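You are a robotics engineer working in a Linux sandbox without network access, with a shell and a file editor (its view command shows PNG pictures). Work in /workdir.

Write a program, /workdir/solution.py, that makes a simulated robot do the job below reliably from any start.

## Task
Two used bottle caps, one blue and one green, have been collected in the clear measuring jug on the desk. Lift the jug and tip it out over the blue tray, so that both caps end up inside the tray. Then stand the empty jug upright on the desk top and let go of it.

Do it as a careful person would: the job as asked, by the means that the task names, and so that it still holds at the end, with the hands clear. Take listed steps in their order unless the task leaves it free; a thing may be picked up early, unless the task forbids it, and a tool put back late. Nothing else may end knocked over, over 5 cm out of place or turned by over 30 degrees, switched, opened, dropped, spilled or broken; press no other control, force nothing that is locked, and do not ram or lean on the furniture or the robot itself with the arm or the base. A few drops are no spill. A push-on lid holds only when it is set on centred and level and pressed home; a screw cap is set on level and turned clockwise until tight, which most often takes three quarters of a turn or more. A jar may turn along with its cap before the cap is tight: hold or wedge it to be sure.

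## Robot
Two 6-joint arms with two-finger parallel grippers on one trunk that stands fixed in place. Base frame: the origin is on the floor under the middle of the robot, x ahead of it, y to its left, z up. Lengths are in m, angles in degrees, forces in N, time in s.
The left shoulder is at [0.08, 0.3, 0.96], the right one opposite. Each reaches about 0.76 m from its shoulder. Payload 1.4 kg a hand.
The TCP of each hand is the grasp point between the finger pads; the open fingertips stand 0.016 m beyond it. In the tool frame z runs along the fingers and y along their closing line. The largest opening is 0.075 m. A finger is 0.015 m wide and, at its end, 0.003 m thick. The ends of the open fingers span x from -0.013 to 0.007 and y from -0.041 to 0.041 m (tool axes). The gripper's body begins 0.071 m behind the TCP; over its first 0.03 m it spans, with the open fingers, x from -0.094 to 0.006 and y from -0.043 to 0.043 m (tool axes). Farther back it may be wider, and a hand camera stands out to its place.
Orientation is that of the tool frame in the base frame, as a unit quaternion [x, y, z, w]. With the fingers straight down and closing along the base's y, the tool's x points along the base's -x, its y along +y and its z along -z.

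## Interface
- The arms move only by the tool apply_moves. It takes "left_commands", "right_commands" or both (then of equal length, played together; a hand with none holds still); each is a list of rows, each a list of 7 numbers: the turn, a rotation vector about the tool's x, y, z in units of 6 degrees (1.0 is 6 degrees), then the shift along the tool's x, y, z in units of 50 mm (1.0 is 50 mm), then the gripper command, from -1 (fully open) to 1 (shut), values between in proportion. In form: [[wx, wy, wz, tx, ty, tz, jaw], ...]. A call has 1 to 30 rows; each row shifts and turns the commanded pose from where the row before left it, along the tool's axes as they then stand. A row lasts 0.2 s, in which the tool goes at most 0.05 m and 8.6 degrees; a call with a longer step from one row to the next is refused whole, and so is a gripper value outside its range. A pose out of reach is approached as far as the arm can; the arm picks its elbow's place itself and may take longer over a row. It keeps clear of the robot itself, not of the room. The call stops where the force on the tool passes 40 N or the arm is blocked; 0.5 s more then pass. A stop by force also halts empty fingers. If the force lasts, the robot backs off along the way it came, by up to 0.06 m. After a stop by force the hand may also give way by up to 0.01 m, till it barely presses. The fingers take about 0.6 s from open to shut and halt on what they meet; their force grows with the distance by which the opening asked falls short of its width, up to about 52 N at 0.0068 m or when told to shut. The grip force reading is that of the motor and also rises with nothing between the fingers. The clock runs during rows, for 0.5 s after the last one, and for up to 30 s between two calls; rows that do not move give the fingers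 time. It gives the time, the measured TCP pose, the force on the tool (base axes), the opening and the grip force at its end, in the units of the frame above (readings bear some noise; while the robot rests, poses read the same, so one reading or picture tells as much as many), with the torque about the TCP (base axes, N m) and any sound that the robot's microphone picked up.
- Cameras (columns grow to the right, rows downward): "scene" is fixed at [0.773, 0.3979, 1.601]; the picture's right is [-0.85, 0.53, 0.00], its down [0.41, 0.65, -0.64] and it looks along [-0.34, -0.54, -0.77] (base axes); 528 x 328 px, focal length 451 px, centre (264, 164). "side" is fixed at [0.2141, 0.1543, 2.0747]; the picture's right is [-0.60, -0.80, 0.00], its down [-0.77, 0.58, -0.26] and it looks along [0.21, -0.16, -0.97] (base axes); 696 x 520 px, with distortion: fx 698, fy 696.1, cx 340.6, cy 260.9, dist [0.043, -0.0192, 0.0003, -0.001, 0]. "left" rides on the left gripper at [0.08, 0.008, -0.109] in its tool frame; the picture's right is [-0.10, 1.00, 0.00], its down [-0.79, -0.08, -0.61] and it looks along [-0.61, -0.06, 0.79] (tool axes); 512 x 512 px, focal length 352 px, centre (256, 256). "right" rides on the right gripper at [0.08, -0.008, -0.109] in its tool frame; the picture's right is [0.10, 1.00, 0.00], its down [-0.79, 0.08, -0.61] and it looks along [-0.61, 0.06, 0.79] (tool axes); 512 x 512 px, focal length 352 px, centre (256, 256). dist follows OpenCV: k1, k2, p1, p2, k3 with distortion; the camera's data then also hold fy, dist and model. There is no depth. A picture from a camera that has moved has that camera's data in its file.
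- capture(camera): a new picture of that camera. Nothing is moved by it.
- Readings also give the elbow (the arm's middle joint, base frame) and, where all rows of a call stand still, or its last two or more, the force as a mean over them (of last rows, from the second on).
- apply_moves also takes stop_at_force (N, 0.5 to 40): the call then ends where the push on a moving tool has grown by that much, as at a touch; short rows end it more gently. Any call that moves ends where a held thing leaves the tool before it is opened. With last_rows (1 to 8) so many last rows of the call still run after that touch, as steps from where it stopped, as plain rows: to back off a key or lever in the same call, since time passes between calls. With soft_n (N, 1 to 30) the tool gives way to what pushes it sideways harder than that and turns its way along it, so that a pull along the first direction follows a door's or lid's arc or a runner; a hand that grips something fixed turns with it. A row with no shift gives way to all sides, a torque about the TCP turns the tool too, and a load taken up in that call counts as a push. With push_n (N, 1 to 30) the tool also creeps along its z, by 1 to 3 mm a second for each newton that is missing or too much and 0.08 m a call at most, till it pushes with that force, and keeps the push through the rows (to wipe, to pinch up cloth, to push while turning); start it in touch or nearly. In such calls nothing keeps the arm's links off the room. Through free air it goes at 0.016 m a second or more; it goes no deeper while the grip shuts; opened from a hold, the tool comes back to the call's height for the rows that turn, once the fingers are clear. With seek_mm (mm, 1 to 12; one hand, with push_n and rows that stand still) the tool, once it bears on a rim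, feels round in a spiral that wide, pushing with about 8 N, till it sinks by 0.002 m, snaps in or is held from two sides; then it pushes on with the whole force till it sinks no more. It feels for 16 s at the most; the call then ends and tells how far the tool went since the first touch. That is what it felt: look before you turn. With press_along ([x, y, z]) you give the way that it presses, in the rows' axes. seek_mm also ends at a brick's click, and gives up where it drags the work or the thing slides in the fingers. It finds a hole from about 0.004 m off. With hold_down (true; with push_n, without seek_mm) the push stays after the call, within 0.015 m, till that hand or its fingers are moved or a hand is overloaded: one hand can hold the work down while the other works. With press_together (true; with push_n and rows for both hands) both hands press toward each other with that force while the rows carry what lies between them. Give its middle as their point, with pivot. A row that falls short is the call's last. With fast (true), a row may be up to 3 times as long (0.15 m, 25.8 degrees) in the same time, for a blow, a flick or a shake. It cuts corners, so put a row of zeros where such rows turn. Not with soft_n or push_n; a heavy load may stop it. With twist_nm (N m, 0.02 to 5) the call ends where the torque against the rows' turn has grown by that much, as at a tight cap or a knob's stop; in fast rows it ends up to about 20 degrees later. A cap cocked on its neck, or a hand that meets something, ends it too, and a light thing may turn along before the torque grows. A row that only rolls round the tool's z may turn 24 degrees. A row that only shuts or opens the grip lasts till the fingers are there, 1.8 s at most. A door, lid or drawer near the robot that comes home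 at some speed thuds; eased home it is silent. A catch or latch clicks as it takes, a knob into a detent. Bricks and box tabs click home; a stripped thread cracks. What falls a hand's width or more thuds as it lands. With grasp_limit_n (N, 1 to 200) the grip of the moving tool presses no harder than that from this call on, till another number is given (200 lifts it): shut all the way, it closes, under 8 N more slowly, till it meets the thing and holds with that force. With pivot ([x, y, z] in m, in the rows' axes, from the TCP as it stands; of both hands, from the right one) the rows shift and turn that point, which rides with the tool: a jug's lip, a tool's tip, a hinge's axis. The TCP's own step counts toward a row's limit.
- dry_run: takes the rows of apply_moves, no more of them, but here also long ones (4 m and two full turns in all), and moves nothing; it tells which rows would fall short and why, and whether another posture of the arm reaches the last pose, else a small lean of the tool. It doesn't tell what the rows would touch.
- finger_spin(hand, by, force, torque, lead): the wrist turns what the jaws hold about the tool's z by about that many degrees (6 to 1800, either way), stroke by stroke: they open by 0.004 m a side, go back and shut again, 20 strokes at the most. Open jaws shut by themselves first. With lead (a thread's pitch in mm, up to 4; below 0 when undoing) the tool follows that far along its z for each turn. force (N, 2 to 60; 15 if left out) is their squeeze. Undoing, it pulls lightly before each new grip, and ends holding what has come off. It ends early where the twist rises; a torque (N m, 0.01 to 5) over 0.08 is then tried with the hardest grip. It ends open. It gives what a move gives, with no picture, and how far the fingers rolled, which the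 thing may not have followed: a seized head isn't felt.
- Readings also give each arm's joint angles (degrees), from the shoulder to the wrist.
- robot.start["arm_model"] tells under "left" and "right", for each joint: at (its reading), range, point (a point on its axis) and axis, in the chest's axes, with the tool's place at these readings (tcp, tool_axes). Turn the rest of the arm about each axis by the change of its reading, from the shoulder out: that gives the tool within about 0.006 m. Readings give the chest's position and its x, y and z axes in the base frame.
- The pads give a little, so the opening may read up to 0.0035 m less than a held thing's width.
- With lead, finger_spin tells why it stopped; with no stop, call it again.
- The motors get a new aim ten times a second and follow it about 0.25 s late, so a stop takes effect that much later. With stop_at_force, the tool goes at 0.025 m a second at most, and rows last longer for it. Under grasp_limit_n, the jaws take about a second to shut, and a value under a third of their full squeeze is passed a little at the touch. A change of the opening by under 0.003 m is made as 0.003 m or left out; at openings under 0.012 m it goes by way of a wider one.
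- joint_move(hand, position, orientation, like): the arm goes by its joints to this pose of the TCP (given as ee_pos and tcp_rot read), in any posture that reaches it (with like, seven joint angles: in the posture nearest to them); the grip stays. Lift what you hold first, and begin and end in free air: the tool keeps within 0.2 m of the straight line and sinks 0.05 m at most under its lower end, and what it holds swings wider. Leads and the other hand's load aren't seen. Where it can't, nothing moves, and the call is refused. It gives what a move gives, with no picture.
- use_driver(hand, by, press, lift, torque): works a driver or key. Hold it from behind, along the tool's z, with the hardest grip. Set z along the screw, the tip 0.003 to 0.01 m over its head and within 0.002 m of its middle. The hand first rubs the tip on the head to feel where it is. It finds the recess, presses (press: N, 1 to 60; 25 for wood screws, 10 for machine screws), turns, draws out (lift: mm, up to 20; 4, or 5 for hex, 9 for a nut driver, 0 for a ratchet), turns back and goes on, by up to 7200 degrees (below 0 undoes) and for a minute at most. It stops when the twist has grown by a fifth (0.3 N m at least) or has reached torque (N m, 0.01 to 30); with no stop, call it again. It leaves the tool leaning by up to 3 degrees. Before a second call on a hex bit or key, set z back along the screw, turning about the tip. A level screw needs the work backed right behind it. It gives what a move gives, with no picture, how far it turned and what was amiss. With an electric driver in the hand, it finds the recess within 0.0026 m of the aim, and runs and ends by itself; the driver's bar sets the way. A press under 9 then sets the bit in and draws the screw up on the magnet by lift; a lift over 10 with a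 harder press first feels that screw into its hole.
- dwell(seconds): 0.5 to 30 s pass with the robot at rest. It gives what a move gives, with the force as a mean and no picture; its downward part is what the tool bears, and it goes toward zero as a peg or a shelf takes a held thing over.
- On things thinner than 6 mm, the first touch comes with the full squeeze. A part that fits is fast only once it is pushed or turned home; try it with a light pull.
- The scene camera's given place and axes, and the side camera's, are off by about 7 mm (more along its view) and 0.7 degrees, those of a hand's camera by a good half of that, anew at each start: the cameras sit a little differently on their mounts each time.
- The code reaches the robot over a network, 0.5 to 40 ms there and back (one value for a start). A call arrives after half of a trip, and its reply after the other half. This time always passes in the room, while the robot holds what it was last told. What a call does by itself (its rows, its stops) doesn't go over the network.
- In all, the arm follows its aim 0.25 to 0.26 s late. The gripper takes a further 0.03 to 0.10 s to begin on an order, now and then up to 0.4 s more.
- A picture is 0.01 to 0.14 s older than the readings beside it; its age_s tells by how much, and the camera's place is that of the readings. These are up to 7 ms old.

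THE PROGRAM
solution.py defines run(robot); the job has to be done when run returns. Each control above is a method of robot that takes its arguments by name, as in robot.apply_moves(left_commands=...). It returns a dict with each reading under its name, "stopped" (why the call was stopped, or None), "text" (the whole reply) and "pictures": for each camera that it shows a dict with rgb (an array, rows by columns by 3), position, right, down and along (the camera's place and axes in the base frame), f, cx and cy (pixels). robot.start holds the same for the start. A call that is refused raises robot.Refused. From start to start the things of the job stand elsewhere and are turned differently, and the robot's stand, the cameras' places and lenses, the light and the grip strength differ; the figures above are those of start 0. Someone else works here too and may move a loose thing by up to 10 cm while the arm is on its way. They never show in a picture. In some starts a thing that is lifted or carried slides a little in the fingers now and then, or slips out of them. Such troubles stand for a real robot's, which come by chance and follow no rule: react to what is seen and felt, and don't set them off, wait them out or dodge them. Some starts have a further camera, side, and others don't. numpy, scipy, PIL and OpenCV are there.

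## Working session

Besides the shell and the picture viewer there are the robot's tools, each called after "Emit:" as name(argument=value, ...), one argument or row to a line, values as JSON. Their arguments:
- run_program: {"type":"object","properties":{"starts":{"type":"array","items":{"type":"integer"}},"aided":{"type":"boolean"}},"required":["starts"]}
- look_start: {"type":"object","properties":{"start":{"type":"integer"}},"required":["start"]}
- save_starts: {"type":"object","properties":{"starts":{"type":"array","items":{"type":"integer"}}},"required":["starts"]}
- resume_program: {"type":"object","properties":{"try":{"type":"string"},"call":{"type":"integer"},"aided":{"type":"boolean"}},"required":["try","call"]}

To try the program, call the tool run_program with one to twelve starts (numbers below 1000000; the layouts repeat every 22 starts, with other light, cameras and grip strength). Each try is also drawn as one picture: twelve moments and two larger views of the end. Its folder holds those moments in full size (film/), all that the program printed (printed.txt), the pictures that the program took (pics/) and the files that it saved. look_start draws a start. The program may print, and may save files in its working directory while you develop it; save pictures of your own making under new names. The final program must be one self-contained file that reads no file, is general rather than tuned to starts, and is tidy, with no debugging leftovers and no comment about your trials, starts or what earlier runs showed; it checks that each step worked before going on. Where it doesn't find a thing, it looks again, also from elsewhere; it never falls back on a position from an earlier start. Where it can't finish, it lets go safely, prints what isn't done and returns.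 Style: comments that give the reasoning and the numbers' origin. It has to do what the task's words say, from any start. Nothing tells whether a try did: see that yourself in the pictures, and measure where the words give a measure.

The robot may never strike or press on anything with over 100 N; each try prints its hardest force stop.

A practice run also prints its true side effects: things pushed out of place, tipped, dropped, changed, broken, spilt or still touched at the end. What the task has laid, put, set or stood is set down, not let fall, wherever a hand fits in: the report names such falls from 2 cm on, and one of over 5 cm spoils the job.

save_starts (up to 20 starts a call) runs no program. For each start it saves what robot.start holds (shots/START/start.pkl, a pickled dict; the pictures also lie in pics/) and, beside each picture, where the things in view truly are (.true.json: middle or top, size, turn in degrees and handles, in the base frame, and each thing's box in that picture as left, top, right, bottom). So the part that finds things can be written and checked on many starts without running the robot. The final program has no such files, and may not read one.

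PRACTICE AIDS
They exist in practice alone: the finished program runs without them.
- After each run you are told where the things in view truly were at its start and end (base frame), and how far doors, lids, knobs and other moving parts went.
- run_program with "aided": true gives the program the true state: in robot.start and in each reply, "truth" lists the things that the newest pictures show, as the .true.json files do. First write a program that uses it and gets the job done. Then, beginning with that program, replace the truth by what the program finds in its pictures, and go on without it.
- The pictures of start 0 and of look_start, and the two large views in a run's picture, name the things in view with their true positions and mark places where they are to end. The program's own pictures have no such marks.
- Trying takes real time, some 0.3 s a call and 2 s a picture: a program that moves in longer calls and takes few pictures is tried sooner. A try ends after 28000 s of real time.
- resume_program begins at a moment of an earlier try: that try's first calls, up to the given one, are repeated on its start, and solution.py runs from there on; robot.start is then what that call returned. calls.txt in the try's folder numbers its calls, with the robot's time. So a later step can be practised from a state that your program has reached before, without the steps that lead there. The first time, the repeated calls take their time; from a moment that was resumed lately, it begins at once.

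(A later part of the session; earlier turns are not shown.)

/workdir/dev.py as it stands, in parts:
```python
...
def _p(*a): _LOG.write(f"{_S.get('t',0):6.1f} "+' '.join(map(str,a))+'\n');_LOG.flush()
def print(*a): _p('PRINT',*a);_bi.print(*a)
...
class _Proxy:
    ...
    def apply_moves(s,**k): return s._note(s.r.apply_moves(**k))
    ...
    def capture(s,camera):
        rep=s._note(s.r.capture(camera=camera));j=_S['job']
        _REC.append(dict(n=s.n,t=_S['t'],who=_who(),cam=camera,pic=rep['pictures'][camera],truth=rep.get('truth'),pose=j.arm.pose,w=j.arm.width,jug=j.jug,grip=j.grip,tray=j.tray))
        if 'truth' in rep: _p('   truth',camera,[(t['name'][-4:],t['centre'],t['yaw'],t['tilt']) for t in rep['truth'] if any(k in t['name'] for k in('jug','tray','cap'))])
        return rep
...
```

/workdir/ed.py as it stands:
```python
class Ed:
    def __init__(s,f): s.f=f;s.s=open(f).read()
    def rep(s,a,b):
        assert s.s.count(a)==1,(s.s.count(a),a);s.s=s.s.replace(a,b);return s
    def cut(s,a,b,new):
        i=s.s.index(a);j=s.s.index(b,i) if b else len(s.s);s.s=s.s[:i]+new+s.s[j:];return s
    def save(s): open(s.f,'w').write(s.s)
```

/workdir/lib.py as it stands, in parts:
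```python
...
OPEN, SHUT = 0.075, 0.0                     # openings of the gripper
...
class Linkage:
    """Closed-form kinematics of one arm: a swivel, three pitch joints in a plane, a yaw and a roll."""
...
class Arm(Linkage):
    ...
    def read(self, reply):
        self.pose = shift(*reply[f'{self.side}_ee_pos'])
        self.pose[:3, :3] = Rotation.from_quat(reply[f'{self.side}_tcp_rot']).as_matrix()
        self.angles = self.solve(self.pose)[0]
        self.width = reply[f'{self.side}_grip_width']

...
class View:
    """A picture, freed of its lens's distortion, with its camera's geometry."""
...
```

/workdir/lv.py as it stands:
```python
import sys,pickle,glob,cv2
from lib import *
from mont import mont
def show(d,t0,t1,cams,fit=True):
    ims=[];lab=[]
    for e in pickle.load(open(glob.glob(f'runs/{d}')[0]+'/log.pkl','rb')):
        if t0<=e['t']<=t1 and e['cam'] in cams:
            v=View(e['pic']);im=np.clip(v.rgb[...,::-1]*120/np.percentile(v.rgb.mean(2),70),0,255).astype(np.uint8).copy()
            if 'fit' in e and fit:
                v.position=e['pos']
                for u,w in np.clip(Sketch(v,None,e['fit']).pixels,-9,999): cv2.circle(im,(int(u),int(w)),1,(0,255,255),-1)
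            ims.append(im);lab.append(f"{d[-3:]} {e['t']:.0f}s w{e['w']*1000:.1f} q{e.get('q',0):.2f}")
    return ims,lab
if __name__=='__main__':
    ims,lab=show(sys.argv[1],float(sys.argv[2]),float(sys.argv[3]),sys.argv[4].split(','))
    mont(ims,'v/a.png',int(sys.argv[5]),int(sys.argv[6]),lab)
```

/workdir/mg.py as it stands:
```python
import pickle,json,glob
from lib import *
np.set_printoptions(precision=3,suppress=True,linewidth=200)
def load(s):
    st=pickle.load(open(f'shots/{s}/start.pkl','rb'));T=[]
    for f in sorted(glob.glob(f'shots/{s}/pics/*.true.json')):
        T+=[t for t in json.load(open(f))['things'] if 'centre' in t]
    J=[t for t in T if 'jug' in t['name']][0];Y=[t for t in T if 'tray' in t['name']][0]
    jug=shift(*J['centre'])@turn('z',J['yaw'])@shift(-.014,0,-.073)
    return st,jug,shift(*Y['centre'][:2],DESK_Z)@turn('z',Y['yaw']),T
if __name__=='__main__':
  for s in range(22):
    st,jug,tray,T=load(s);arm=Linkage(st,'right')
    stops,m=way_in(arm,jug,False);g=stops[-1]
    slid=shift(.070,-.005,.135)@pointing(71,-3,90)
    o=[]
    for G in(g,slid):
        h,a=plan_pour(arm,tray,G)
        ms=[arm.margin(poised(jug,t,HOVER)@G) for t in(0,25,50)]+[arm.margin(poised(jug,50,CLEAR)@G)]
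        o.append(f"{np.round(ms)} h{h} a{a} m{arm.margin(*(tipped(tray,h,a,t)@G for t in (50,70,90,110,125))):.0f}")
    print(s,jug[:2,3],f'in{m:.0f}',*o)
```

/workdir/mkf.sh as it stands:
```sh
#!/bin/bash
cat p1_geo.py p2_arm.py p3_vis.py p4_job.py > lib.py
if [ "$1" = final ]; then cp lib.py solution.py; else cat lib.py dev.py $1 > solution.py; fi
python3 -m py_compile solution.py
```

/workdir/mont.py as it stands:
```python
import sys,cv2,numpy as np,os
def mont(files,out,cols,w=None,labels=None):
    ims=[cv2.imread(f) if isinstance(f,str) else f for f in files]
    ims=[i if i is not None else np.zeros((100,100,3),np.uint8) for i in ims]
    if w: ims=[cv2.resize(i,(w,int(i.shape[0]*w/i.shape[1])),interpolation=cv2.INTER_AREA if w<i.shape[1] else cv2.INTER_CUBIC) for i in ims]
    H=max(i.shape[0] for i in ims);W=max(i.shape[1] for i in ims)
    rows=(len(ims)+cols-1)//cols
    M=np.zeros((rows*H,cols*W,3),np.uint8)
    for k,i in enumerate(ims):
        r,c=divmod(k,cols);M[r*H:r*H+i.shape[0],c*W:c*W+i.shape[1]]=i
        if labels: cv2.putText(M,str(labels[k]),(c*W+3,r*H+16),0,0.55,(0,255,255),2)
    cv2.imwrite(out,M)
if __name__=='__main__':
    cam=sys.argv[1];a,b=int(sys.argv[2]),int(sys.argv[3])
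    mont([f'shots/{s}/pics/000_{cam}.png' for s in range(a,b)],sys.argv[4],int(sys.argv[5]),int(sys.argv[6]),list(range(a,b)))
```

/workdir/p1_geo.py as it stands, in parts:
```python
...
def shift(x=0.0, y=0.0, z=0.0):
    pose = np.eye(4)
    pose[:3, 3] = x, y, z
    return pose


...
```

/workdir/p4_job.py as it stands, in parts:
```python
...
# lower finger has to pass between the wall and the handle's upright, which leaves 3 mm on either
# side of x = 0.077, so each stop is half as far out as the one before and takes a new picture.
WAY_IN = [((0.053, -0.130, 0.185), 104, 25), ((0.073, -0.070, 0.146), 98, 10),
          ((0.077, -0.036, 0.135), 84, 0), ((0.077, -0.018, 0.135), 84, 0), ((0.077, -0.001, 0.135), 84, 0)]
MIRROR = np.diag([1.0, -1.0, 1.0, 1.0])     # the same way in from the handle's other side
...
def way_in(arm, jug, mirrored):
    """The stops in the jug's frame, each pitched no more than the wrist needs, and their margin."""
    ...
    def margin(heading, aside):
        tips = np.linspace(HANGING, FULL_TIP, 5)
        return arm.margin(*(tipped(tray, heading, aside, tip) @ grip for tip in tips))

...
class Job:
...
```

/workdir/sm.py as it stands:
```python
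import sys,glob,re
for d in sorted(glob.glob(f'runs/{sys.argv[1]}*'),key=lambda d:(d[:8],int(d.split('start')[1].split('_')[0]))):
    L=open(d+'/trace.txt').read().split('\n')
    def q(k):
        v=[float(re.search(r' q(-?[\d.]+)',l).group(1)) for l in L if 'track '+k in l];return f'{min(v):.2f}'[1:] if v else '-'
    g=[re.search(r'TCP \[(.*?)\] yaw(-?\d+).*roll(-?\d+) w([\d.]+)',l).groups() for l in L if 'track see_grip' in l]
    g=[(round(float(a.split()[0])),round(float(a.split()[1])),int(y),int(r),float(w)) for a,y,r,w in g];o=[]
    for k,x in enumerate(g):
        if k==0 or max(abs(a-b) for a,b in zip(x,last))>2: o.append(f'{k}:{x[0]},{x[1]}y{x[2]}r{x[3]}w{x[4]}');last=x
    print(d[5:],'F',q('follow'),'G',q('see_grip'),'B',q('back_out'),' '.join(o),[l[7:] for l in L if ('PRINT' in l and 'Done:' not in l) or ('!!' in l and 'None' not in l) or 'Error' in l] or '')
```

Emit:
run_program(
  starts=[70,71,75,80,81,82,83,84,85,86,87,88],
)

```text
start 70: the program ran to its end; ended at 78 s after 44 calls; force stops 0; side effects: none; picture: runs/027_start70/film.png
truly, at the start (base frame, m): measuring jug middle [0.671, -0.014, 0.833], turned -90.0 degrees; plastic tray middle [0.416, 0.079, 0.782], turned -135.0 degrees; used bottle cap middle [0.69, -0.02, 0.77], turned -90.0 degrees; used bottle cap middle [0.65, 0.02, 0.771], turned -90.0 degrees; plaster flake middle [0.609, 0.038, 0.761], turned -90.0 degrees; desk bin pedal middle [0.699, 0.52, 0.789], turned to -0.0 degrees (shut 0.0, open 10.0); plaster flake middle [0.648, -0.012, 0.76], turned -13.0 degrees; pedal bin middle [0.765, 0.52, 0.916], turned -90.0 degrees; kitchen scale middle [0.64, -0.67, 0.919], turned -90.0 degrees
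truly, at the end (base frame, m): measuring jug middle [0.683, -0.081, 0.832], turned -89.0 degrees; plastic tray middle [0.416, 0.079, 0.782], turned -135.0 degrees; used bottle cap middle [0.339, 0.112, 0.769], turned 10.0 degrees; used bottle cap middle [0.386, 0.085, 0.769], turned -15.0 degrees; kitchen scale tare button middle [0.554, -0.725, 0.929], slid to -0.0 (shut 0.0, open 0.002); kitchen scale middle [0.64, -0.67, 0.919], turned -90.0 degrees
truly, parts that move: desk bin pedal turns from 0 (shut) to 10 (open) degrees: -0 at the start, -0 to -0 on the way, -0 at the end; hand soap bottle pump slides from 0 (shut) to 13 (open) mm: -0 at the start, -0 to -0 on the way, -0 at the end; kitchen scale tare button slides from 0 (shut) to 2 (open) mm: -0 at the start, -0 to -0 on the way, -0 at the end
Done: both caps are in the tray and the empty jug stands on the desk.

start 71: the program ran to its end; ended at 84 s after 48 calls; force stops 0; side effects: none; picture: runs/027_start71/film.png
truly, at the start (base frame, m): measuring jug middle [0.771, -0.014, 0.833], turned -90.0 degrees; plastic tray middle [0.512, -0.054, 0.782], turned -121.0 degrees; used bottle cap middle [0.79, -0.02, 0.77], turned -90.0 degrees; used bottle cap middle [0.75, 0.02, 0.771], turned -90.0 degrees; plaster flake middle [0.709, 0.038, 0.761], turned -90.0 degrees
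truly, at the end (base frame, m): measuring jug middle [0.812, -0.079, 0.832], turned -90.0 degrees; plastic tray middle [0.512, -0.054, 0.782], turned -121.0 degrees; used bottle cap middle [0.482, -0.003, 0.769], turned -161.0 degrees; used bottle cap middle [0.615, -0.035, 0.778], turned -25.0 degrees
truly, parts that move: hand soap bottle pump slides from 0 (shut) to 13 (open) mm: -0 at the start, -0 to -0 on the way, -0 at the end
Done: both caps are in the tray and the empty jug stands on the desk.

start 75: the program ran to its end; ended at 125 s after 72 calls; force stops 0; side effects: none; picture: runs/027_start75/film.png
truly, at the start (base frame, m): measuring jug middle [0.671, 0.036, 0.833], turned -90.0 degrees; plastic tray middle [0.408, -0.096, 0.782], turned 174.0 degrees; used bottle cap middle [0.69, 0.03, 0.77], turned -90.0 degrees; used bottle cap middle [0.65, 0.07, 0.771], turned -90.0 degrees; right desk drawer middle [0.488, 0.35, 0.667], slid to 0.0 (shut 0.0, open 0.31); plaster flake middle [0.609, 0.088, 0.761], turned -90.0 degrees; kitchen scale middle [0.64, -0.62, 0.919], turned -90.0 degrees; kitchen scale tare button middle [0.554, -0.675, 0.929], slid to -0.0 (shut 0.0, open 0.002); plaster flake middle [0.737, 0.063, 0.761], turned 141.0 degrees
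truly, at the end (base frame, m): measuring jug middle [0.629, 0.147, 0.832], turned -90.0 degrees; plastic tray middle [0.408, -0.096, 0.782], turned 174.0 degrees; used bottle cap middle [0.415, -0.025, 0.769], turned 1.0 degrees; used bottle cap middle [0.341, -0.02, 0.769], turned -71.0 degrees; grey desk top [0.73, 0.5, 0.76], turned -90.0 degrees; kitchen scale tare button middle [0.554, -0.675, 0.929], slid to -0.0 (shut 0.0, open 0.002); kitchen scale middle [0.64, -0.62, 0.919], turned -90.0 degrees
truly, parts that move: right desk drawer slides from 0 (shut) to 310 (open) mm: 0 at the start, 0 to 0 on the way, 0 at the end; kitchen scale tare button slides from 0 (shut) to 2 (open) mm: -0 at the start, -0 to -0 on the way, -0 at the end; hand soap bottle pump slides from 0 (shut) to 13 (open) mm: -0 at the start, -0 to -0 on the way, -0 at the end
Setback: the handle sits too near the fingertips.
Done: both caps are in the tray and the empty jug stands on the desk.

start 80: the program ran to its end; ended at 70 s after 43 calls; force stops 0; side effects: none; picture: runs/027_start80/film.png
truly, at the start (base frame, m): measuring jug middle [0.671, -0.014, 0.833], turned -90.0 degrees; plastic tray middle [0.385, 0.052, 0.782], turned 172.0 degrees; used bottle cap middle [0.69, -0.02, 0.77], turned -90.0 degrees; used bottle cap middle [0.65, 0.02, 0.771], turned -90.0 degrees; grey desk top [0.73, 0.45, 0.76], turned -90.0 degrees; plaster flake middle [0.609, 0.038, 0.761], turned -90.0 degrees; desk bin pedal middle [0.699, 0.52, 0.789], turned to -0.0 degrees (shut 0.0, open 10.0); pedal bin middle [0.765, 0.52, 0.916], turned -90.0 degrees; kitchen scale middle [0.64, -0.67, 0.919], turned -90.0 degrees
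truly, at the end (base frame, m): measuring jug middle [0.705, -0.083, 0.832], turned -88.0 degrees; plastic tray middle [0.385, 0.052, 0.782], turned 172.0 degrees; used bottle cap middle [0.396, 0.065, 0.769], turned -95.0 degrees; used bottle cap middle [0.291, 0.096, 0.769], turned 164.0 degrees; grey desk top [0.73, 0.45, 0.76], turned -90.0 degrees; kitchen scale tare button middle [0.554, -0.725, 0.929], slid to -0.0 (shut 0.0, open 0.002); kitchen scale middle [0.64, -0.67, 0.919], turned -90.0 degrees
truly, parts that move: desk bin pedal turns from 0 (shut) to 10 (open) degrees: -0 at the start, -0 to -0 on the way, -0 at the end; hand soap bottle pump slides from 0 (shut) to 13 (open) mm: -0 at the start, -0 to -0 on the way, -0 at the end; kitchen scale tare button slides from 0 (shut) to 2 (open) mm: -0 at the start, -0 to -0 on the way, -0 at the end
Done: both caps are in the tray and the empty jug stands on the desk.

start 81: the program ran to its end; ended at 76 s after 47 calls; force stops 0; side effects: none; picture: runs/027_start81/film.png
truly, at the start (base frame, m): measuring jug middle [0.721, -0.064, 0.833], turned -90.0 degrees; plastic tray middle [0.504, -0.103, 0.782], turned 91.0 degrees; used bottle cap middle [0.74, -0.07, 0.77], turned -90.0 degrees; used bottle cap middle [0.7, -0.03, 0.771], turned -90.0 degrees; grey desk top [0.78, 0.4, 0.76], turned -90.0 degrees; plaster flake middle [0.698, -0.062, 0.76], turned -13.0 degrees; desk bin pedal middle [0.749, 0.47, 0.789], turned to -0.0 degrees (shut 0.0, open 10.0); plaster flake middle [0.659, -0.012, 0.761], turned -90.0 degrees
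truly, at the end (base frame, m): measuring jug middle [0.748, -0.134, 0.832], turned -89.0 degrees; plastic tray middle [0.504, -0.103, 0.782], turned 91.0 degrees; used bottle cap middle [0.451, -0.018, 0.769], turned 12.0 degrees; used bottle cap middle [0.424, -0.004, 0.769], turned -38.0 degrees; grey desk top [0.78, 0.4, 0.76], turned -90.0 degrees
truly, parts that move: desk bin pedal turns from 0 (shut) to 10 (open) degrees: -0 at the start, -0 to -0 on the way, -0 at the end; hand soap bottle pump slides from 0 (shut) to 13 (open) mm: -0 at the start, -0 to -0 on the way, -0 at the end; green spray bottle trigger turns from 0 (shut) to 20 (open) degrees: -0 at the start, -0 to -0 on the way, -0 at the end
Done: both caps are in the tray and the empty jug stands on the desk.

start 82: the program ran to its end; ended at 72 s after 45 calls; force stops 0; side effects: none; picture: runs/027_start82/film.png
truly, at the start (base frame, m): measuring jug middle [0.721, -0.064, 0.833], turned -90.0 degrees; plastic tray middle [0.459, 0.081, 0.782], turned -33.0 degrees; used bottle cap middle [0.74, -0.07, 0.77], turned -90.0 degrees; used bottle cap middle [0.7, -0.03, 0.771], turned -90.0 degrees; desk bin pedal middle [0.749, 0.47, 0.789], turned to -0.0 degrees (shut 0.0, open 10.0); plaster flake middle [0.659, -0.012, 0.761], turned -90.0 degrees
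truly, at the end (base frame, m): measuring jug middle [0.764, -0.139, 0.832], turned -89.0 degrees; plastic tray middle [0.459, 0.081, 0.782], turned -33.0 degrees; used bottle cap middle [0.486, 0.077, 0.769], turned -92.0 degrees; used bottle cap middle [0.496, 0.115, 0.769], turned 153.0 degrees
truly, parts that move: desk bin pedal turns from 0 (shut) to 10 (open) degrees: -0 at the start, -0 to -0 on the way, -0 at the end; hand soap bottle pump slides from 0 (shut) to 13 (open) mm: -0 at the start, -0 to -0 on the way, -0 at the end; green spray bottle trigger turns from 0 (shut) to 20 (open) degrees: -0 at the start, -0 to -0 on the way, -0 at the end
Done: both caps are in the tray and the empty jug stands on the desk.

start 83: the program ran to its end; ended at 79 s after 45 calls; force stops 0; side effects: none; picture: runs/027_start83/film.png
truly, at the start (base frame, m): measuring jug middle [0.721, -0.064, 0.833], turned -90.0 degrees; plastic tray middle [0.466, 0.048, 0.782], turned 96.0 degrees; used bottle cap middle [0.74, -0.07, 0.77], turned -90.0 degrees; used bottle cap middle [0.7, -0.03, 0.771], turned -90.0 degrees; grey desk top [0.78, 0.4, 0.76], turned -90.0 degrees; desk bin pedal middle [0.749, 0.47, 0.789], turned to -0.0 degrees (shut 0.0, open 10.0); plaster flake middle [0.659, -0.012, 0.761], turned -90.0 degrees
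truly, at the end (base frame, m): measuring jug middle [0.756, -0.144, 0.832], turned -89.0 degrees; plastic tray middle [0.466, 0.048, 0.782], turned 96.0 degrees; used bottle cap middle [0.48, 0.124, 0.769], turned -31.0 degrees; used bottle cap middle [0.452, 0.042, 0.769], turned 38.0 degrees; grey desk top [0.78, 0.4, 0.76], turned -90.0 degrees
truly, parts that move: desk bin pedal turns from 0 (shut) to 10 (open) degrees: -0 at the start, -0 to -0 on the way, -0 at the end; hand soap bottle pump slides from 0 (shut) to 13 (open) mm: -0 at the start, -0 to -0 on the way, -0 at the end
Done: both caps are in the tray and the empty jug stands on the desk.

start 84: the program ran to its end; ended at 75 s after 45 calls; force stops 0; side effects: none; picture: runs/027_start84/film.png
truly, at the start (base frame, m): measuring jug middle [0.721, -0.014, 0.833], turned -90.0 degrees; plastic tray middle [0.46, -0.048, 0.782], turned -96.0 degrees; used bottle cap middle [0.74, -0.02, 0.77], turned -90.0 degrees; used bottle cap middle [0.7, 0.02, 0.771], turned -90.0 degrees; grey desk top [0.78, 0.45, 0.76], turned -90.0 degrees; plaster flake middle [0.659, 0.038, 0.761], turned -90.0 degrees; desk bin pedal middle [0.749, 0.52, 0.789], turned to -0.0 degrees (shut 0.0, open 10.0); plaster flake middle [0.698, -0.012, 0.76], turned -13.0 degrees
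truly, at the end (base frame, m): measuring jug middle [0.758, -0.085, 0.832], turned -89.0 degrees; plastic tray middle [0.46, -0.048, 0.782], turned -96.0 degrees; used bottle cap middle [0.496, -0.05, 0.769], turned -71.0 degrees; used bottle cap middle [0.405, -0.023, 0.769], turned -69.0 degrees; grey desk top [0.78, 0.45, 0.76], turned -90.0 degrees; kitchen scale tare button middle [0.604, -0.725, 0.929], slid to -0.0 (shut 0.0, open 0.002)
truly, parts that move: desk bin pedal turns from 0 (shut) to 10 (open) degrees: -0 at the start, -0 to -0 on the way, -0 at the end; hand soap bottle pump slides from 0 (shut) to 13 (open) mm: -0 at the start, -0 to -0 on the way, -0 at the end; kitchen scale tare button slides from 0 (shut) to 2 (open) mm: -0 at the start, -0 to -0 on the way, -0 at the end
Done: both caps are in the tray and the empty jug stands on the desk.

start 85: the program ran to its end; ended at 85 s after 47 calls; force stops 0; side effects: none; picture: runs/027_start85/film.png
truly, at the start (base frame, m): measuring jug middle [0.771, -0.014, 0.833], turned -90.0 degrees; plastic tray middle [0.515, -0.069, 0.782], turned 79.0 degrees; used bottle cap middle [0.79, -0.02, 0.77], turned -90.0 degrees; used bottle cap middle [0.75, 0.02, 0.771], turned -90.0 degrees; grey desk top [0.83, 0.45, 0.76], turned -90.0 degrees; plaster flake middle [0.709, 0.038, 0.761], turned -90.0 degrees
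truly, at the end (base frame, m): measuring jug middle [0.793, -0.074, 0.832], turned -90.0 degrees; plastic tray middle [0.515, -0.069, 0.782], turned 79.0 degrees; used bottle cap middle [0.594, -0.03, 0.769], turned -178.0 degrees; used bottle cap middle [0.456, 0.006, 0.769], turned 104.0 degrees; grey desk top [0.83, 0.45, 0.76], turned -90.0 degrees
truly, parts that move: hand soap bottle pump slides from 0 (shut) to 13 (open) mm: -0 at the start, -0 to -0 on the way, -0 at the end
Done: both caps are in the tray and the empty jug stands on the desk.

start 86: the program ran to its end; ended at 79 s after 45 calls; force stops 0; side effects: none; picture: runs/027_start86/film.png
truly, at the start (base frame, m): measuring jug middle [0.721, -0.014, 0.833], turned -90.0 degrees; plastic tray middle [0.508, 0.102, 0.782], turned -78.0 degrees; used bottle cap middle [0.74, -0.02, 0.77], turned -90.0 degrees; used bottle cap middle [0.7, 0.02, 0.771], turned -90.0 degrees; grey desk top [0.78, 0.45, 0.76], turned -90.0 degrees; plaster flake middle [0.659, 0.038, 0.761], turned -90.0 degrees; desk bin pedal middle [0.749, 0.52, 0.789], turned to -0.0 degrees (shut 0.0, open 10.0); plaster flake middle [0.698, -0.012, 0.76], turned -13.0 degrees
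truly, at the end (base frame, m): measuring jug middle [0.764, -0.097, 0.832], turned -91.0 degrees; plastic tray middle [0.508, 0.102, 0.782], turned -78.0 degrees; used bottle cap middle [0.56, 0.113, 0.769], turned -12.0 degrees; used bottle cap middle [0.422, 0.117, 0.778], turned -173.0 degrees; grey desk top [0.78, 0.45, 0.76], turned -90.0 degrees; kitchen scale tare button middle [0.604, -0.725, 0.929], slid to -0.0 (shut 0.0, open 0.002)
truly, parts that move: desk bin pedal turns from 0 (shut) to 10 (open) degrees: -0 at the start, -0 to -0 on the way, -0 at the end; hand soap bottle pump slides from 0 (shut) to 13 (open) mm: -0 at the start, -0 to -0 on the way, -0 at the end; green spray bottle trigger turns from 0 (shut) to 20 (open) degrees: -0 at the start, -0 to -0 on the way, -0 at the end; kitchen scale tare button slides from 0 (shut) to 2 (open) mm: -0 at the start, -0 to -0 on the way, -0 at the end
Done: both caps are in the tray and the empty jug stands on the desk.

start 87: the program ran to its end; ended at 77 s after 45 calls; force stops 0; side effects: none; picture: runs/027_start87/film.png
truly, at the start (base frame, m): measuring jug middle [0.671, -0.014, 0.833], turned -90.0 degrees; plastic tray middle [0.406, -0.121, 0.782], turned 147.0 degrees; used bottle cap middle [0.69, -0.02, 0.77], turned -90.0 degrees; used bottle cap middle [0.65, 0.02, 0.771], turned -90.0 degrees; grey desk top [0.73, 0.45, 0.76], turned -90.0 degrees; plaster flake middle [0.609, 0.038, 0.761], turned -90.0 degrees; desk bin pedal middle [0.699, 0.52, 0.789], turned to -0.0 degrees (shut 0.0, open 10.0); pedal bin middle [0.765, 0.52, 0.916], turned -90.0 degrees; kitchen scale middle [0.64, -0.67, 0.919], turned -90.0 degrees
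truly, at the end (base frame, m): measuring jug middle [0.703, -0.076, 0.832], turned -89.0 degrees; plastic tray middle [0.406, -0.121, 0.782], turned 147.0 degrees; used bottle cap middle [0.413, -0.102, 0.769], turned -88.0 degrees; used bottle cap middle [0.337, -0.099, 0.769], turned -121.0 degrees; grey desk top [0.73, 0.45, 0.76], turned -90.0 degrees; kitchen scale tare button middle [0.554, -0.725, 0.929], slid to -0.0 (shut 0.0, open 0.002); kitchen scale middle [0.64, -0.67, 0.919], turned -90.0 degrees
truly, parts that move: desk bin pedal turns from 0 (shut) to 10 (open) degrees: -0 at the start, -0 to -0 on the way, -0 at the end; hand soap bottle pump slides from 0 (shut) to 13 (open) mm: -0 at the start, -0 to -0 on the way, -0 at the end; kitchen scale tare button slides from 0 (shut) to 2 (open) mm: -0 at the start, -0 to -0 on the way, -0 at the end
Done: both caps are in the tray and the empty jug stands on the desk.

start 88: the program ran to its end; ended at 72 s after 43 calls; force stops 0; side effects: none; picture: runs/027_start88/film.png
truly, at the start (base frame, m): measuring jug middle [0.721, -0.014, 0.833], turned -90.0 degrees; plastic tray middle [0.452, -0.026, 0.782], turned -7.0 degrees; used bottle cap middle [0.74, -0.02, 0.77], turned -90.0 degrees; used bottle cap middle [0.7, 0.02, 0.771], turned -90.0 degrees; grey desk top [0.78, 0.45, 0.76], turned -90.0 degrees; plaster flake middle [0.659, 0.038, 0.761], turned -90.0 degrees; desk bin pedal middle [0.749, 0.52, 0.789], turned to -0.0 degrees (shut 0.0, open 10.0); plaster flake middle [0.732, 0.053, 0.761], turned 64.0 degrees; plaster flake middle [0.698, -0.012, 0.76], turned -13.0 degrees
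truly, at the end (base frame, m): measuring jug middle [0.751, -0.072, 0.832], turned -89.0 degrees; plastic tray middle [0.452, -0.026, 0.782], turned -7.0 degrees; used bottle cap middle [0.525, 0.021, 0.769], turned 132.0 degrees; used bottle cap middle [0.374, 0.008, 0.769], turned 31.0 degrees; grey desk top [0.78, 0.45, 0.76], turned -90.0 degrees; kitchen scale tare button middle [0.604, -0.725, 0.929], slid to -0.0 (shut 0.0, open 0.002)
truly, parts that move: desk bin pedal turns from 0 (shut) to 10 (open) degrees: -0 at the start, -0 to -0 on the way, -0 at the end; hand soap bottle pump slides from 0 (shut) to 13 (open) mm: -0 at the start, -0 to -0 on the way, -0 at the end; kitchen scale tare button slides from 0 (shut) to 2 (open) mm: -0 at the start, -0 to -0 on the way, -0 at the end
Done: both caps are in the tray and the empty jug stands on the desk.
```

```bash
cd /workdir && python3 sm.py 027
```

```text
027_start70 F .67 G .64 B .70 0:74,-3y80r100w12.2 2:76,-4y76r98w11.6 3:75,-5y72r94w10.6 
027_start71 F .55 G .61 B .55 0:73,-4y82r99w12.1 1:76,-6y75r100w11.5 2:76,-6y72r97w10.9 3:70,-8y68r89w9.3 
027_start75 F .60 G .66 B .63 0:74,-4y81r99w11.9 1:81,-13y73r101w10.4 3:78,-15y73r101w10.4 4:73,-3y82r99w11.9 5:84,-2y72r106w12.2 7:80,-9y70r102w11.2 ['PRINT Setback: the handle sits too near the fingertips.']
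027_start80 F .56 G .61 B .60 0:74,-5y76r97w11.0 
027_start81 F .65 G .67 B .67 0:74,-5y80r99w11.7 
027_start82 F .72 G .76 B .76 0:74,-2y81r100w12.2 
027_start83 F .69 G .69 B .53 0:73,-5y80r100w12.0 2:75,-4y75r97w11.0 3:70,-8y71r90w9.5 
027_start84 F .61 G .68 B .60 0:73,-3y82r100w12.3 1:76,-2y79r98w11.5 
027_start85 F .65 G .66 B .49 0:74,-4y81r100w12.2 1:76,-6y77r96w12.0 3:77,-5y74r98w11.4 4:75,-5y71r96w10.6 
027_start86 F .61 G .61 B .35 0:73,-4y81r100w12.0 1:77,-4y78r102w12.3 3:76,-5y72r99w11.1 4:74,-6y69r96w10.8 
027_start87 F .63 G .65 B .57 0:72,-3y81r97w11.7 3:73,-3y77r95w11.0 
027_start88 F .52 G .72 B .64 0:73,-3y82r99w11.9 
```

```bash
cd /workdir; grep -E "move|PRINT|track" runs/027_start86/trace.txt | tail -14 | cut -c1-200; python3 - <<'E'
from lv import *
a,l=show('027_start86',50,80,['right'])
b,m=show('027_start75',24,34,['right'])
mont(a[-3:]+b[-3:],'v/a.png',3,420,l[-3:]+m[-3:])
E
```

```text
  56.2 #30 move carry<set_down<let_go r [ 742.7 -158.2  929.2] err [-0.1 -1.  -3.5] [ 0.2 -0.1 -0.8] sag [-0.  -0.8 -0.9 -2.  -0.1  0.9] m17 w10.8 F59.8
  56.2    track see_grip<set_down<let_go q0.61 [753.1 -71.9 799.3] h-87 l7.1 TCP [ 73.5  -5.8 135.2] yaw69 pit-2 roll96 w10.8
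  61.7 #32 move carry<land<set_down r [ 743.  -154.2  914.4] err [-0.2  0.4  0.6] [0.1 0.2 0. ] sag [-0.  -0.8 -0.9 -2.  -0.1  0.9] m20 w10.5 F59.8
  62.9 #33 move carry<land<set_down r [ 743.  -154.2  906.4] err [-0.3  0.3  5.9] [-0.6  0.2  0.6] sag [-0.1 -0.1 -0.1  0.3  0.   0.1] m19 w10.5 F59.9
  64.2    track back_out<let_go<work q0.35 [756.7 -73.1 782.7] h-88 l6.0 d [ 1.1 -0.9  1.2] [-1.8  0.   0.5] TCP [ 73.6  -4.  131.6] yaw68 pit-0 roll96 w40.5 
  67.2 #36 move back_out<let_go<work r [ 710.9 -158.2  909.6] err [-0.1 -0.5 -2.2] [ 0.2 -0.3 -0.2] sag [-0.1 -0.2 -0.2  0.2  0.2  0.1] m16 w40.5 F0.1
  69.3 #37 move back_out<let_go<work r [ 612.3 -139.   952.2] err [-0.8  1.2  3.5] [-0.4  0.5  0. ] sag [-0.1 -0.1 -0.2  0.4 -0.   0. ] m18 w40.5 F0.1
  71.9 #40 move travel<look_at<survey r [ 615.5 -119.1  981. ] err [-1.3 -0.6 -1.8] [0.2 0.2 0. ] sag [ 0.   0.1 -0.8  0.7 -0.3  0. ] m22 w74.7 F0.0
  71.9    track locate<survey<work q0.63 [778.9 -73.  786. ] h-92 l5.5 d [0.9 0.2 0.6] [-1.6  0.1  1.5] TCP [  47.6 -144.2  208.7] yaw111 pit51 roll101 w74.7 [1. 1. 1.]
  71.9    track locate<survey<work q0.27 [778.9 -73.3 786.4] h-76 l5.5 d [-0.4  1.5 -1.9] [-0.6 -1.6 -2.8] TCP [   4.2 -151.9  208.2] yaw94 pit51 roll101 w74.7 [1. 1. 1.]
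  71.9    track locate<survey<work q0.15 [780.1 -72.8 786. ] h60 l5.7 d [ 1.   1.  -0.7] [ 2.8  0.1 -1. ] TCP [-109.9  105.4  209.4] yaw-41 pit51 roll101 w74.7 [1. 1. 1.]
  77.8 #42 move travel<park<missing_caps r [ 289.4 -460.6 1039.8] err [-2.5  1.1  4.7] [-0.1 -0.2 -0. ] sag [ 0.1  0.4 -0.2  0.1 -0.4  0.2] m35 w74.7 F0.1
  79.4 #45 move travel<park<run r [ 289.4 -460.6 1039.8] err [ 0.5 -1.  -4.1] [0.2 0.8 0.1] sag [ 0.1 -0.  -0.2  0.2 -0.3  0.1] m35 w74.7 F0.1
  79.4 PRINT Done: both caps are in the tray and the empty jug stands on the desk.
```

View /workdir/v/a.png

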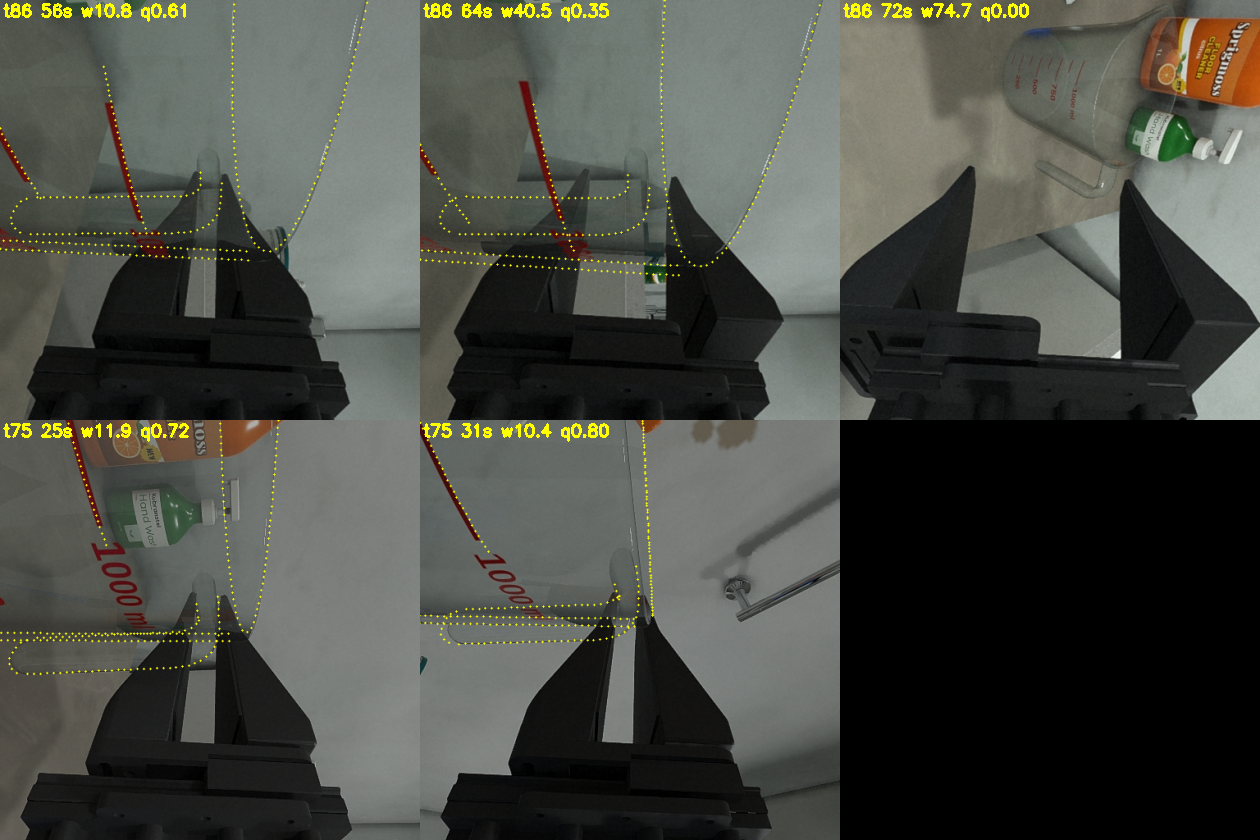

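```bash
cd /workdir && python3 - <<'E'
from ed import Ed
e=Ed('p4_job.py')
e.rep("((0.053, -0.130, 0.185), 104, 25)","((0.053, -0.130, 0.205), 104, 28)")
e.rep("so each stop is half as far out as the one before and takes a new picture.\n","so each stop is half as far out as the one before and takes a new picture.\n# The first stop is high enough to clear the rim even if someone has moved the jug meanwhile.\n")
e.save()
E
cat > x1.py <<'E'

# ---- practice only: loosen the grip once, to test the reaction
import os as _os
_case=int(_os.getcwd().split('start')[1].split('_')[0])%4
def _loosen(s,w=.021,n=5):
    a=s.arm;_S['done']=1
    for lim,k in((w,n),(0,4)):
        a.read(s.robot.apply_moves(**{a.side+'_commands':[[0,0,0,0,0,0,1-2*lim/OPEN]]*k}))
    _p('LOOSEN',w,a.width,_S['F'])
_sg=Job.see_grip;_ca=Job.carry
def _see(s):
    _S['k']=_S.get('k',-1)+1
    if _S['k']==(-1,-1,4,2)[_case]: _loosen(s)
    return _sg(s)
def _carry(s,*j,**k):
    w=_sys._getframe(1).f_code.co_name
    if len(j)==5 and 'done' not in _S and (_case,w) in((0,'take'),(1,'set_down')):
        n=2+_case;_ca(s,*j[:n],**k);_loosen(s);j=j[n:]
    _ca(s,*j,**k)
Job.see_grip=_see;Job.carry=_carry
E
cat > x3.py <<'E'

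# ---- practice only: no side camera, and wrong first estimates that stand for a moved thing
import os as _os
_case=int(_os.getcwd().split('start')[1].split('_')[0])%4
def _fixed(s): return [View(s.robot.capture(camera='scene')['pictures']['scene'])]
Job.fixed_views=_fixed
_sv=Job.survey;_fc=find_caps
def find_caps(v,t): return None if _case==3 and v.size[0]!=512 else _fc(v,t)
def _survey(s):
    r=_sv(s)
    if 'done' not in _S:
        _S['done']=1
        if _case==0: s.jug=shift(.08,-.05)@s.jug
        if _case==1: s.jug=shift(-.012,.02)@s.jug
        if _case==2: s.tray=shift(-.03,.095)@s.tray
    return r
Job.survey=_survey
E
./mkf.sh x1.py; python3 - <<'E'
from mg import *
for s in (0,2,3,4,8):
    st,jug,tray,T=load(s);arm=Linkage(st,'right')
    stops,m=way_in(arm,jug,False);print(s,[round(arm.margin(jug@p)) for p in stops])
E
```

```text
0 [14, 16, 18, 18, 18]
2 [11, 15, 18, 18, 17]
3 [15, 16, 18, 14, 9]
4 [12, 15, 16, 18, 18]
8 [18, 4, 7, 5, 4]
```

Emit:
run_program(
  starts=[44,45,46,47],
)

```text
start 44: the program ran to its end; ended at 84 s after 50 calls; force stops 0; side effects: none; picture: runs/028_start44/film.png
truly, at the start (base frame, m): measuring jug middle [0.721, -0.014, 0.833], turned -90.0 degrees; plastic tray middle [0.452, -0.026, 0.782], turned -7.0 degrees; used bottle cap middle [0.74, -0.02, 0.77], turned -90.0 degrees; used bottle cap middle [0.7, 0.02, 0.771], turned -90.0 degrees; plaster flake middle [0.659, 0.038, 0.761], turned -90.0 degrees; desk bin pedal middle [0.749, 0.52, 0.789], turned to -0.0 degrees (shut 0.0, open 10.0)
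truly, at the end (base frame, m): measuring jug middle [0.75, -0.081, 0.832], turned -90.0 degrees; plastic tray middle [0.452, -0.026, 0.782], turned -7.0 degrees; used bottle cap middle [0.36, 0.054, 0.778], turned -105.0 degrees; used bottle cap middle [0.419, 0.038, 0.769], turned -17.0 degrees; kitchen scale tare button middle [0.604, -0.725, 0.929], slid to -0.0 (shut 0.0, open 0.002)
truly, parts that move: desk bin pedal turns from 0 (shut) to 10 (open) degrees: -0 at the start, -0 to -0 on the way, -0 at the end; hand soap bottle pump slides from 0 (shut) to 13 (open) mm: -0 at the start, -0 to -0 on the way, -0 at the end; green spray bottle trigger turns from 0 (shut) to 20 (open) degrees: -0 at the start, -0 to -0 on the way, -0 at the end; kitchen scale tare button slides from 0 (shut) to 2 (open) mm: -0 at the start, -0 to -0 on the way, -0 at the end
Done: both caps are in the tray and the empty jug stands on the desk.

start 45: the program ran to its end; ended at 111 s after 55 calls; force stops 0; side effects: jug tipped; picture: runs/028_start45/film.png
truly, at the start (base frame, m): measuring jug middle [0.721, -0.014, 0.833], turned -90.0 degrees; plastic tray middle [0.445, 0.015, 0.782], turned -173.0 degrees; used bottle cap middle [0.74, -0.02, 0.77], turned -90.0 degrees; used bottle cap middle [0.7, 0.02, 0.771], turned -90.0 degrees; grey desk top [0.78, 0.45, 0.76], turned -90.0 degrees; plaster flake middle [0.659, 0.038, 0.761], turned -90.0 degrees; desk bin pedal middle [0.749, 0.52, 0.789], turned to -0.0 degrees (shut 0.0, open 10.0); plaster flake middle [0.698, -0.012, 0.76], turned -13.0 degrees
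truly, at the end (base frame, m): measuring jug middle [0.88, -0.027, 0.808], turned -2.0 degrees; plastic tray middle [0.445, 0.015, 0.782], turned -173.0 degrees; used bottle cap middle [0.369, 0.086, 0.778], turned -33.0 degrees; used bottle cap middle [0.343, 0.078, 0.769], turned 141.0 degrees; grey desk top [0.78, 0.45, 0.76], turned -90.0 degrees; kitchen scale tare button middle [0.604, -0.725, 0.929], slid to -0.0 (shut 0.0, open 0.002)
truly, parts that move: desk bin pedal turns from 0 (shut) to 10 (open) degrees: -0 at the start, -0 to -0 on the way, -0 at the end; hand soap bottle pump slides from 0 (shut) to 13 (open) mm: -0 at the start, -0 to -0 on the way, -0 at the end; kitchen scale tare button slides from 0 (shut) to 2 (open) mm: -0 at the start, -0 to -0 on the way, -0 at the end
Setback: the jug is not in the fingers.
Setback: the jug is not to be seen standing on the desk.
Setback: the jug is not to be seen standing on the desk.
Not done: the jug is not to be seen standing on the desk.

start 46: the program ran to its end; ended at 111 s after 53 calls; force stops 0; side effects: jug tipped; picture: runs/028_start46/film.png
truly, at the start (base frame, m): measuring jug middle [0.721, 0.036, 0.833], turned -90.0 degrees; plastic tray middle [0.482, -0.022, 0.782], turned 77.0 degrees; used bottle cap middle [0.74, 0.03, 0.77], turned -90.0 degrees; used bottle cap middle [0.7, 0.07, 0.771], turned -90.0 degrees; plaster flake middle [0.659, 0.088, 0.761], turned -90.0 degrees; plaster flake middle [0.698, 0.038, 0.76], turned -13.0 degrees; kitchen scale middle [0.69, -0.62, 0.919], turned -90.0 degrees
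truly, at the end (base frame, m): measuring jug middle [0.885, -0.051, 0.808], turned -9.0 degrees; plastic tray middle [0.482, -0.022, 0.782], turned 77.0 degrees; used bottle cap middle [0.477, 0.06, 0.769], turned 22.0 degrees; used bottle cap middle [0.417, 0.059, 0.778], turned 19.0 degrees; kitchen scale tare button middle [0.604, -0.675, 0.929], slid to -0.0 (shut 0.0, open 0.002); kitchen scale middle [0.69, -0.62, 0.919], turned -90.0 degrees
truly, parts that move: hand soap bottle pump slides from 0 (shut) to 13 (open) mm: -0 at the start, -0 to -0 on the way, -0 at the end; kitchen scale tare button slides from 0 (shut) to 2 (open) mm: -0 at the start, -0 to -0 on the way, -0 at the end
Setback: a move stopped in row 5 (right hand): the held thing left the tool.
Setback: the jug is not to be seen standing on the desk.
Setback: the jug is not to be seen standing on the desk.
Not done: the jug is not to be seen standing on the desk.

start 47: the program ran to its end; ended at 80 s after 46 calls; force stops 0; side effects: none; picture: runs/028_start47/film.png
truly, at the start (base frame, m): measuring jug middle [0.771, -0.014, 0.833], turned -90.0 degrees; plastic tray middle [0.489, 0.014, 0.782], turned 96.0 degrees; used bottle cap middle [0.79, -0.02, 0.77], turned -90.0 degrees; used bottle cap middle [0.75, 0.02, 0.771], turned -90.0 degrees; plaster flake middle [0.709, 0.038, 0.761], turned -90.0 degrees
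truly, at the end (base frame, m): measuring jug middle [0.807, -0.081, 0.832], turned -90.0 degrees; plastic tray middle [0.489, 0.014, 0.782], turned 96.0 degrees; used bottle cap middle [0.557, 0.13, 0.778], turned 7.0 degrees; used bottle cap middle [0.417, 0.013, 0.769], turned -153.0 degrees
truly, parts that move: hand soap bottle pump slides from 0 (shut) to 13 (open) mm: -0 at the start, -0 to -0 on the way, -0 at the end; green spray bottle trigger turns from 0 (shut) to 20 (open) degrees: -0 at the start, -0 to -0 on the way, -0 at the end
Done: both caps are in the tray and the empty jug stands on the desk.
```

```bash
cd /workdir && python3 sm.py 028
```

```text
028_start44 F .60 G .58 B .41 0:72,-2y83r100w12.3 1:79,-6y79r108w12.7 
028_start45 F .53 G .60 B - 0:73,-4y82r99w12.0 ['PRINT Setback: the jug is not in the fingers.', 'PRINT Setback: the jug is not to be seen standing on the desk.', 'PRINT Setback: the jug is not to be seen standing on the desk.', 'PRINT Not done: the jug is not to be seen standing on the desk.']
028_start46 F .62 G .69 B - 0:74,-4y78r97w11.1 2:74,-4y75r94w10.5 ['   !! [] stopped in row 5 (right hand): the held thing left the tool; the commanded pose is now the measured one', 'PRINT Setback: a move stopped in row 5 (right hand): the held thing left the tool.', 'PRINT Setback: the jug is not to be seen standing on the desk.', 'PRINT Setback: the jug is not to be seen standing on the desk.', 'PRINT Not done: the jug is not to be seen standing on the desk.']
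028_start47 F .67 G .68 B .54 0:73,-4y82r98w11.7 2:77,-4y76r99w11.7 3:76,-5y73r98w11.3 
```

```bash
cd /workdir && for s in 45 46; do echo == $s; grep -E "move|PRINT|!!|see_grip|LOOSEN" runs/028_start$s/trace.txt | awk '$1>40 && $1<72' | cut -c1-200; done; python3 - <<'E'
from lv import *
a,l=show('028_start45',44,62,['right'])
b,m=show('028_start46',44,62,['right'])
mont(a+b,'v/a.png',4,380,l+m)
E
```

```text
== 45
  45.9 #27 move carry<pour<work r [ 518.4 -107.3 1011. ] err [-1.  -0.6  2.4] [-0.1 -0.2 -0.1] sag [-0.  -0.4 -0.6 -2.3  0.1  0.2] m14 w11.9 F51.5
  48.6 #28 move carry<set_down<let_go r [ 766.1 -111.4 1000.5] err [ 1.  -0.4 -4.6] [0.2 0.  0.1] sag [-0.  -0.7 -0.4 -2.1  0.2  0.1] m13 w11.9 F51.6
  48.6    track see_grip<set_down<let_go q0.63 [ 759.8 -186.6  864. ] h-84 l58.5 TCP [ 73.3  -3.1 132.9] yaw81 pit-2 roll98 w11.9
  52.0 #30 move carry<set_down<let_go r [ 763.1 -115.5  939.7] err [0.3 0.  0.7] [-0.1  0.2 -0.7] sag [ 0.  -0.6 -0.4 -2.2 -0.1  0.7] m16 w11.8 F52.3
  55.3 LOOSEN 0.021 0.0 40.2
  57.0 #33 move carry<set_down<let_go r [ 760.9 -117.2  897.7] err [ 0.7  1.  17.5] [-2.5 -0.1  1.8] sag [-0.1 -0.1 -0.2 -0.8  0.1  0.4] m15 w0.0 F40.6
  57.0 PRINT Setback: the jug is not in the fingers.
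  58.3 #34 move let_go<work<run r [ 702.4 -106.6  913. ] err [1.3 0.4 1. ] [-0.1  0.2  0.1] sag [ 0.1 -0.1  0.2 -0.1 -0.2  0.2] m24 w0.0 F40.7
  61.6 #37 move travel<look_at<survey r [624.5 -98.6 981. ] err [-0.3 -0.6 -2.4] [ 0.3 -0.4  0.2] sag [-0.  -0.2  0.1 -0.2  0.3 -0. ] m21 w74.8 F0.0
== 46
  49.9 #28 move carry<pour<work r [ 570.2 -146.6 1011.7] err [-0.7 -0.3  0.4] [-0.1  0.2 -0.3] sag [-0.  -0.5 -0.6 -2.2 -0.   0.4] m13 w10.5 F49.9
  52.2 #29 move carry<set_down<let_go r [ 760.3  -76.3 1007.3] err [ 0.4 -0.1 -5.9] [0.4 0.4 0.2] sag [-0.  -0.7 -0.5 -2.3  0.1 -0.1] m11 w10.5 F49.8
  52.2    track see_grip<set_down<let_go q0.73 [ 756.3 -150.8  868.3] h-87 l58.5 TCP [ 74.4  -4.1 133.2] yaw75 pit-4 roll94 w10.5
  55.7    !! [] stopped in row 5 (right hand): the held thing left the tool; the commanded pose is now the measured one
  55.7 #31 move carry<set_down<let_go r [756.3 -82.2 904. ] err [ 1.2  2.9 61.2] [-14.7   3.2 -46.8] sag [0. 0. 0. 0. 0. 0.] m11 w0.0 F28.6
  55.7 PRINT Setback: a move stopped in row 5 (right hand): the held thing left the tool.
  57.1 #32 move let_go<work<run r [699.8 -71.7 950.5] err [ 1.8  0.3 -0.2] [0.2 0.  0. ] sag [-0.  -0.2  0.2 -0.1  0.1 -0.1] m18 w0.0 F28.2
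  61.0 #35 move travel<look_at<survey r [ 615.2 -173.7  981. ] err [-1.4 -0.9 -1.6] [ 0.1 -0.1  0.3] sag [-0.  -0.1 -0.5  0.3  0.1 -0.2] m22 w74.8 F0.0
```

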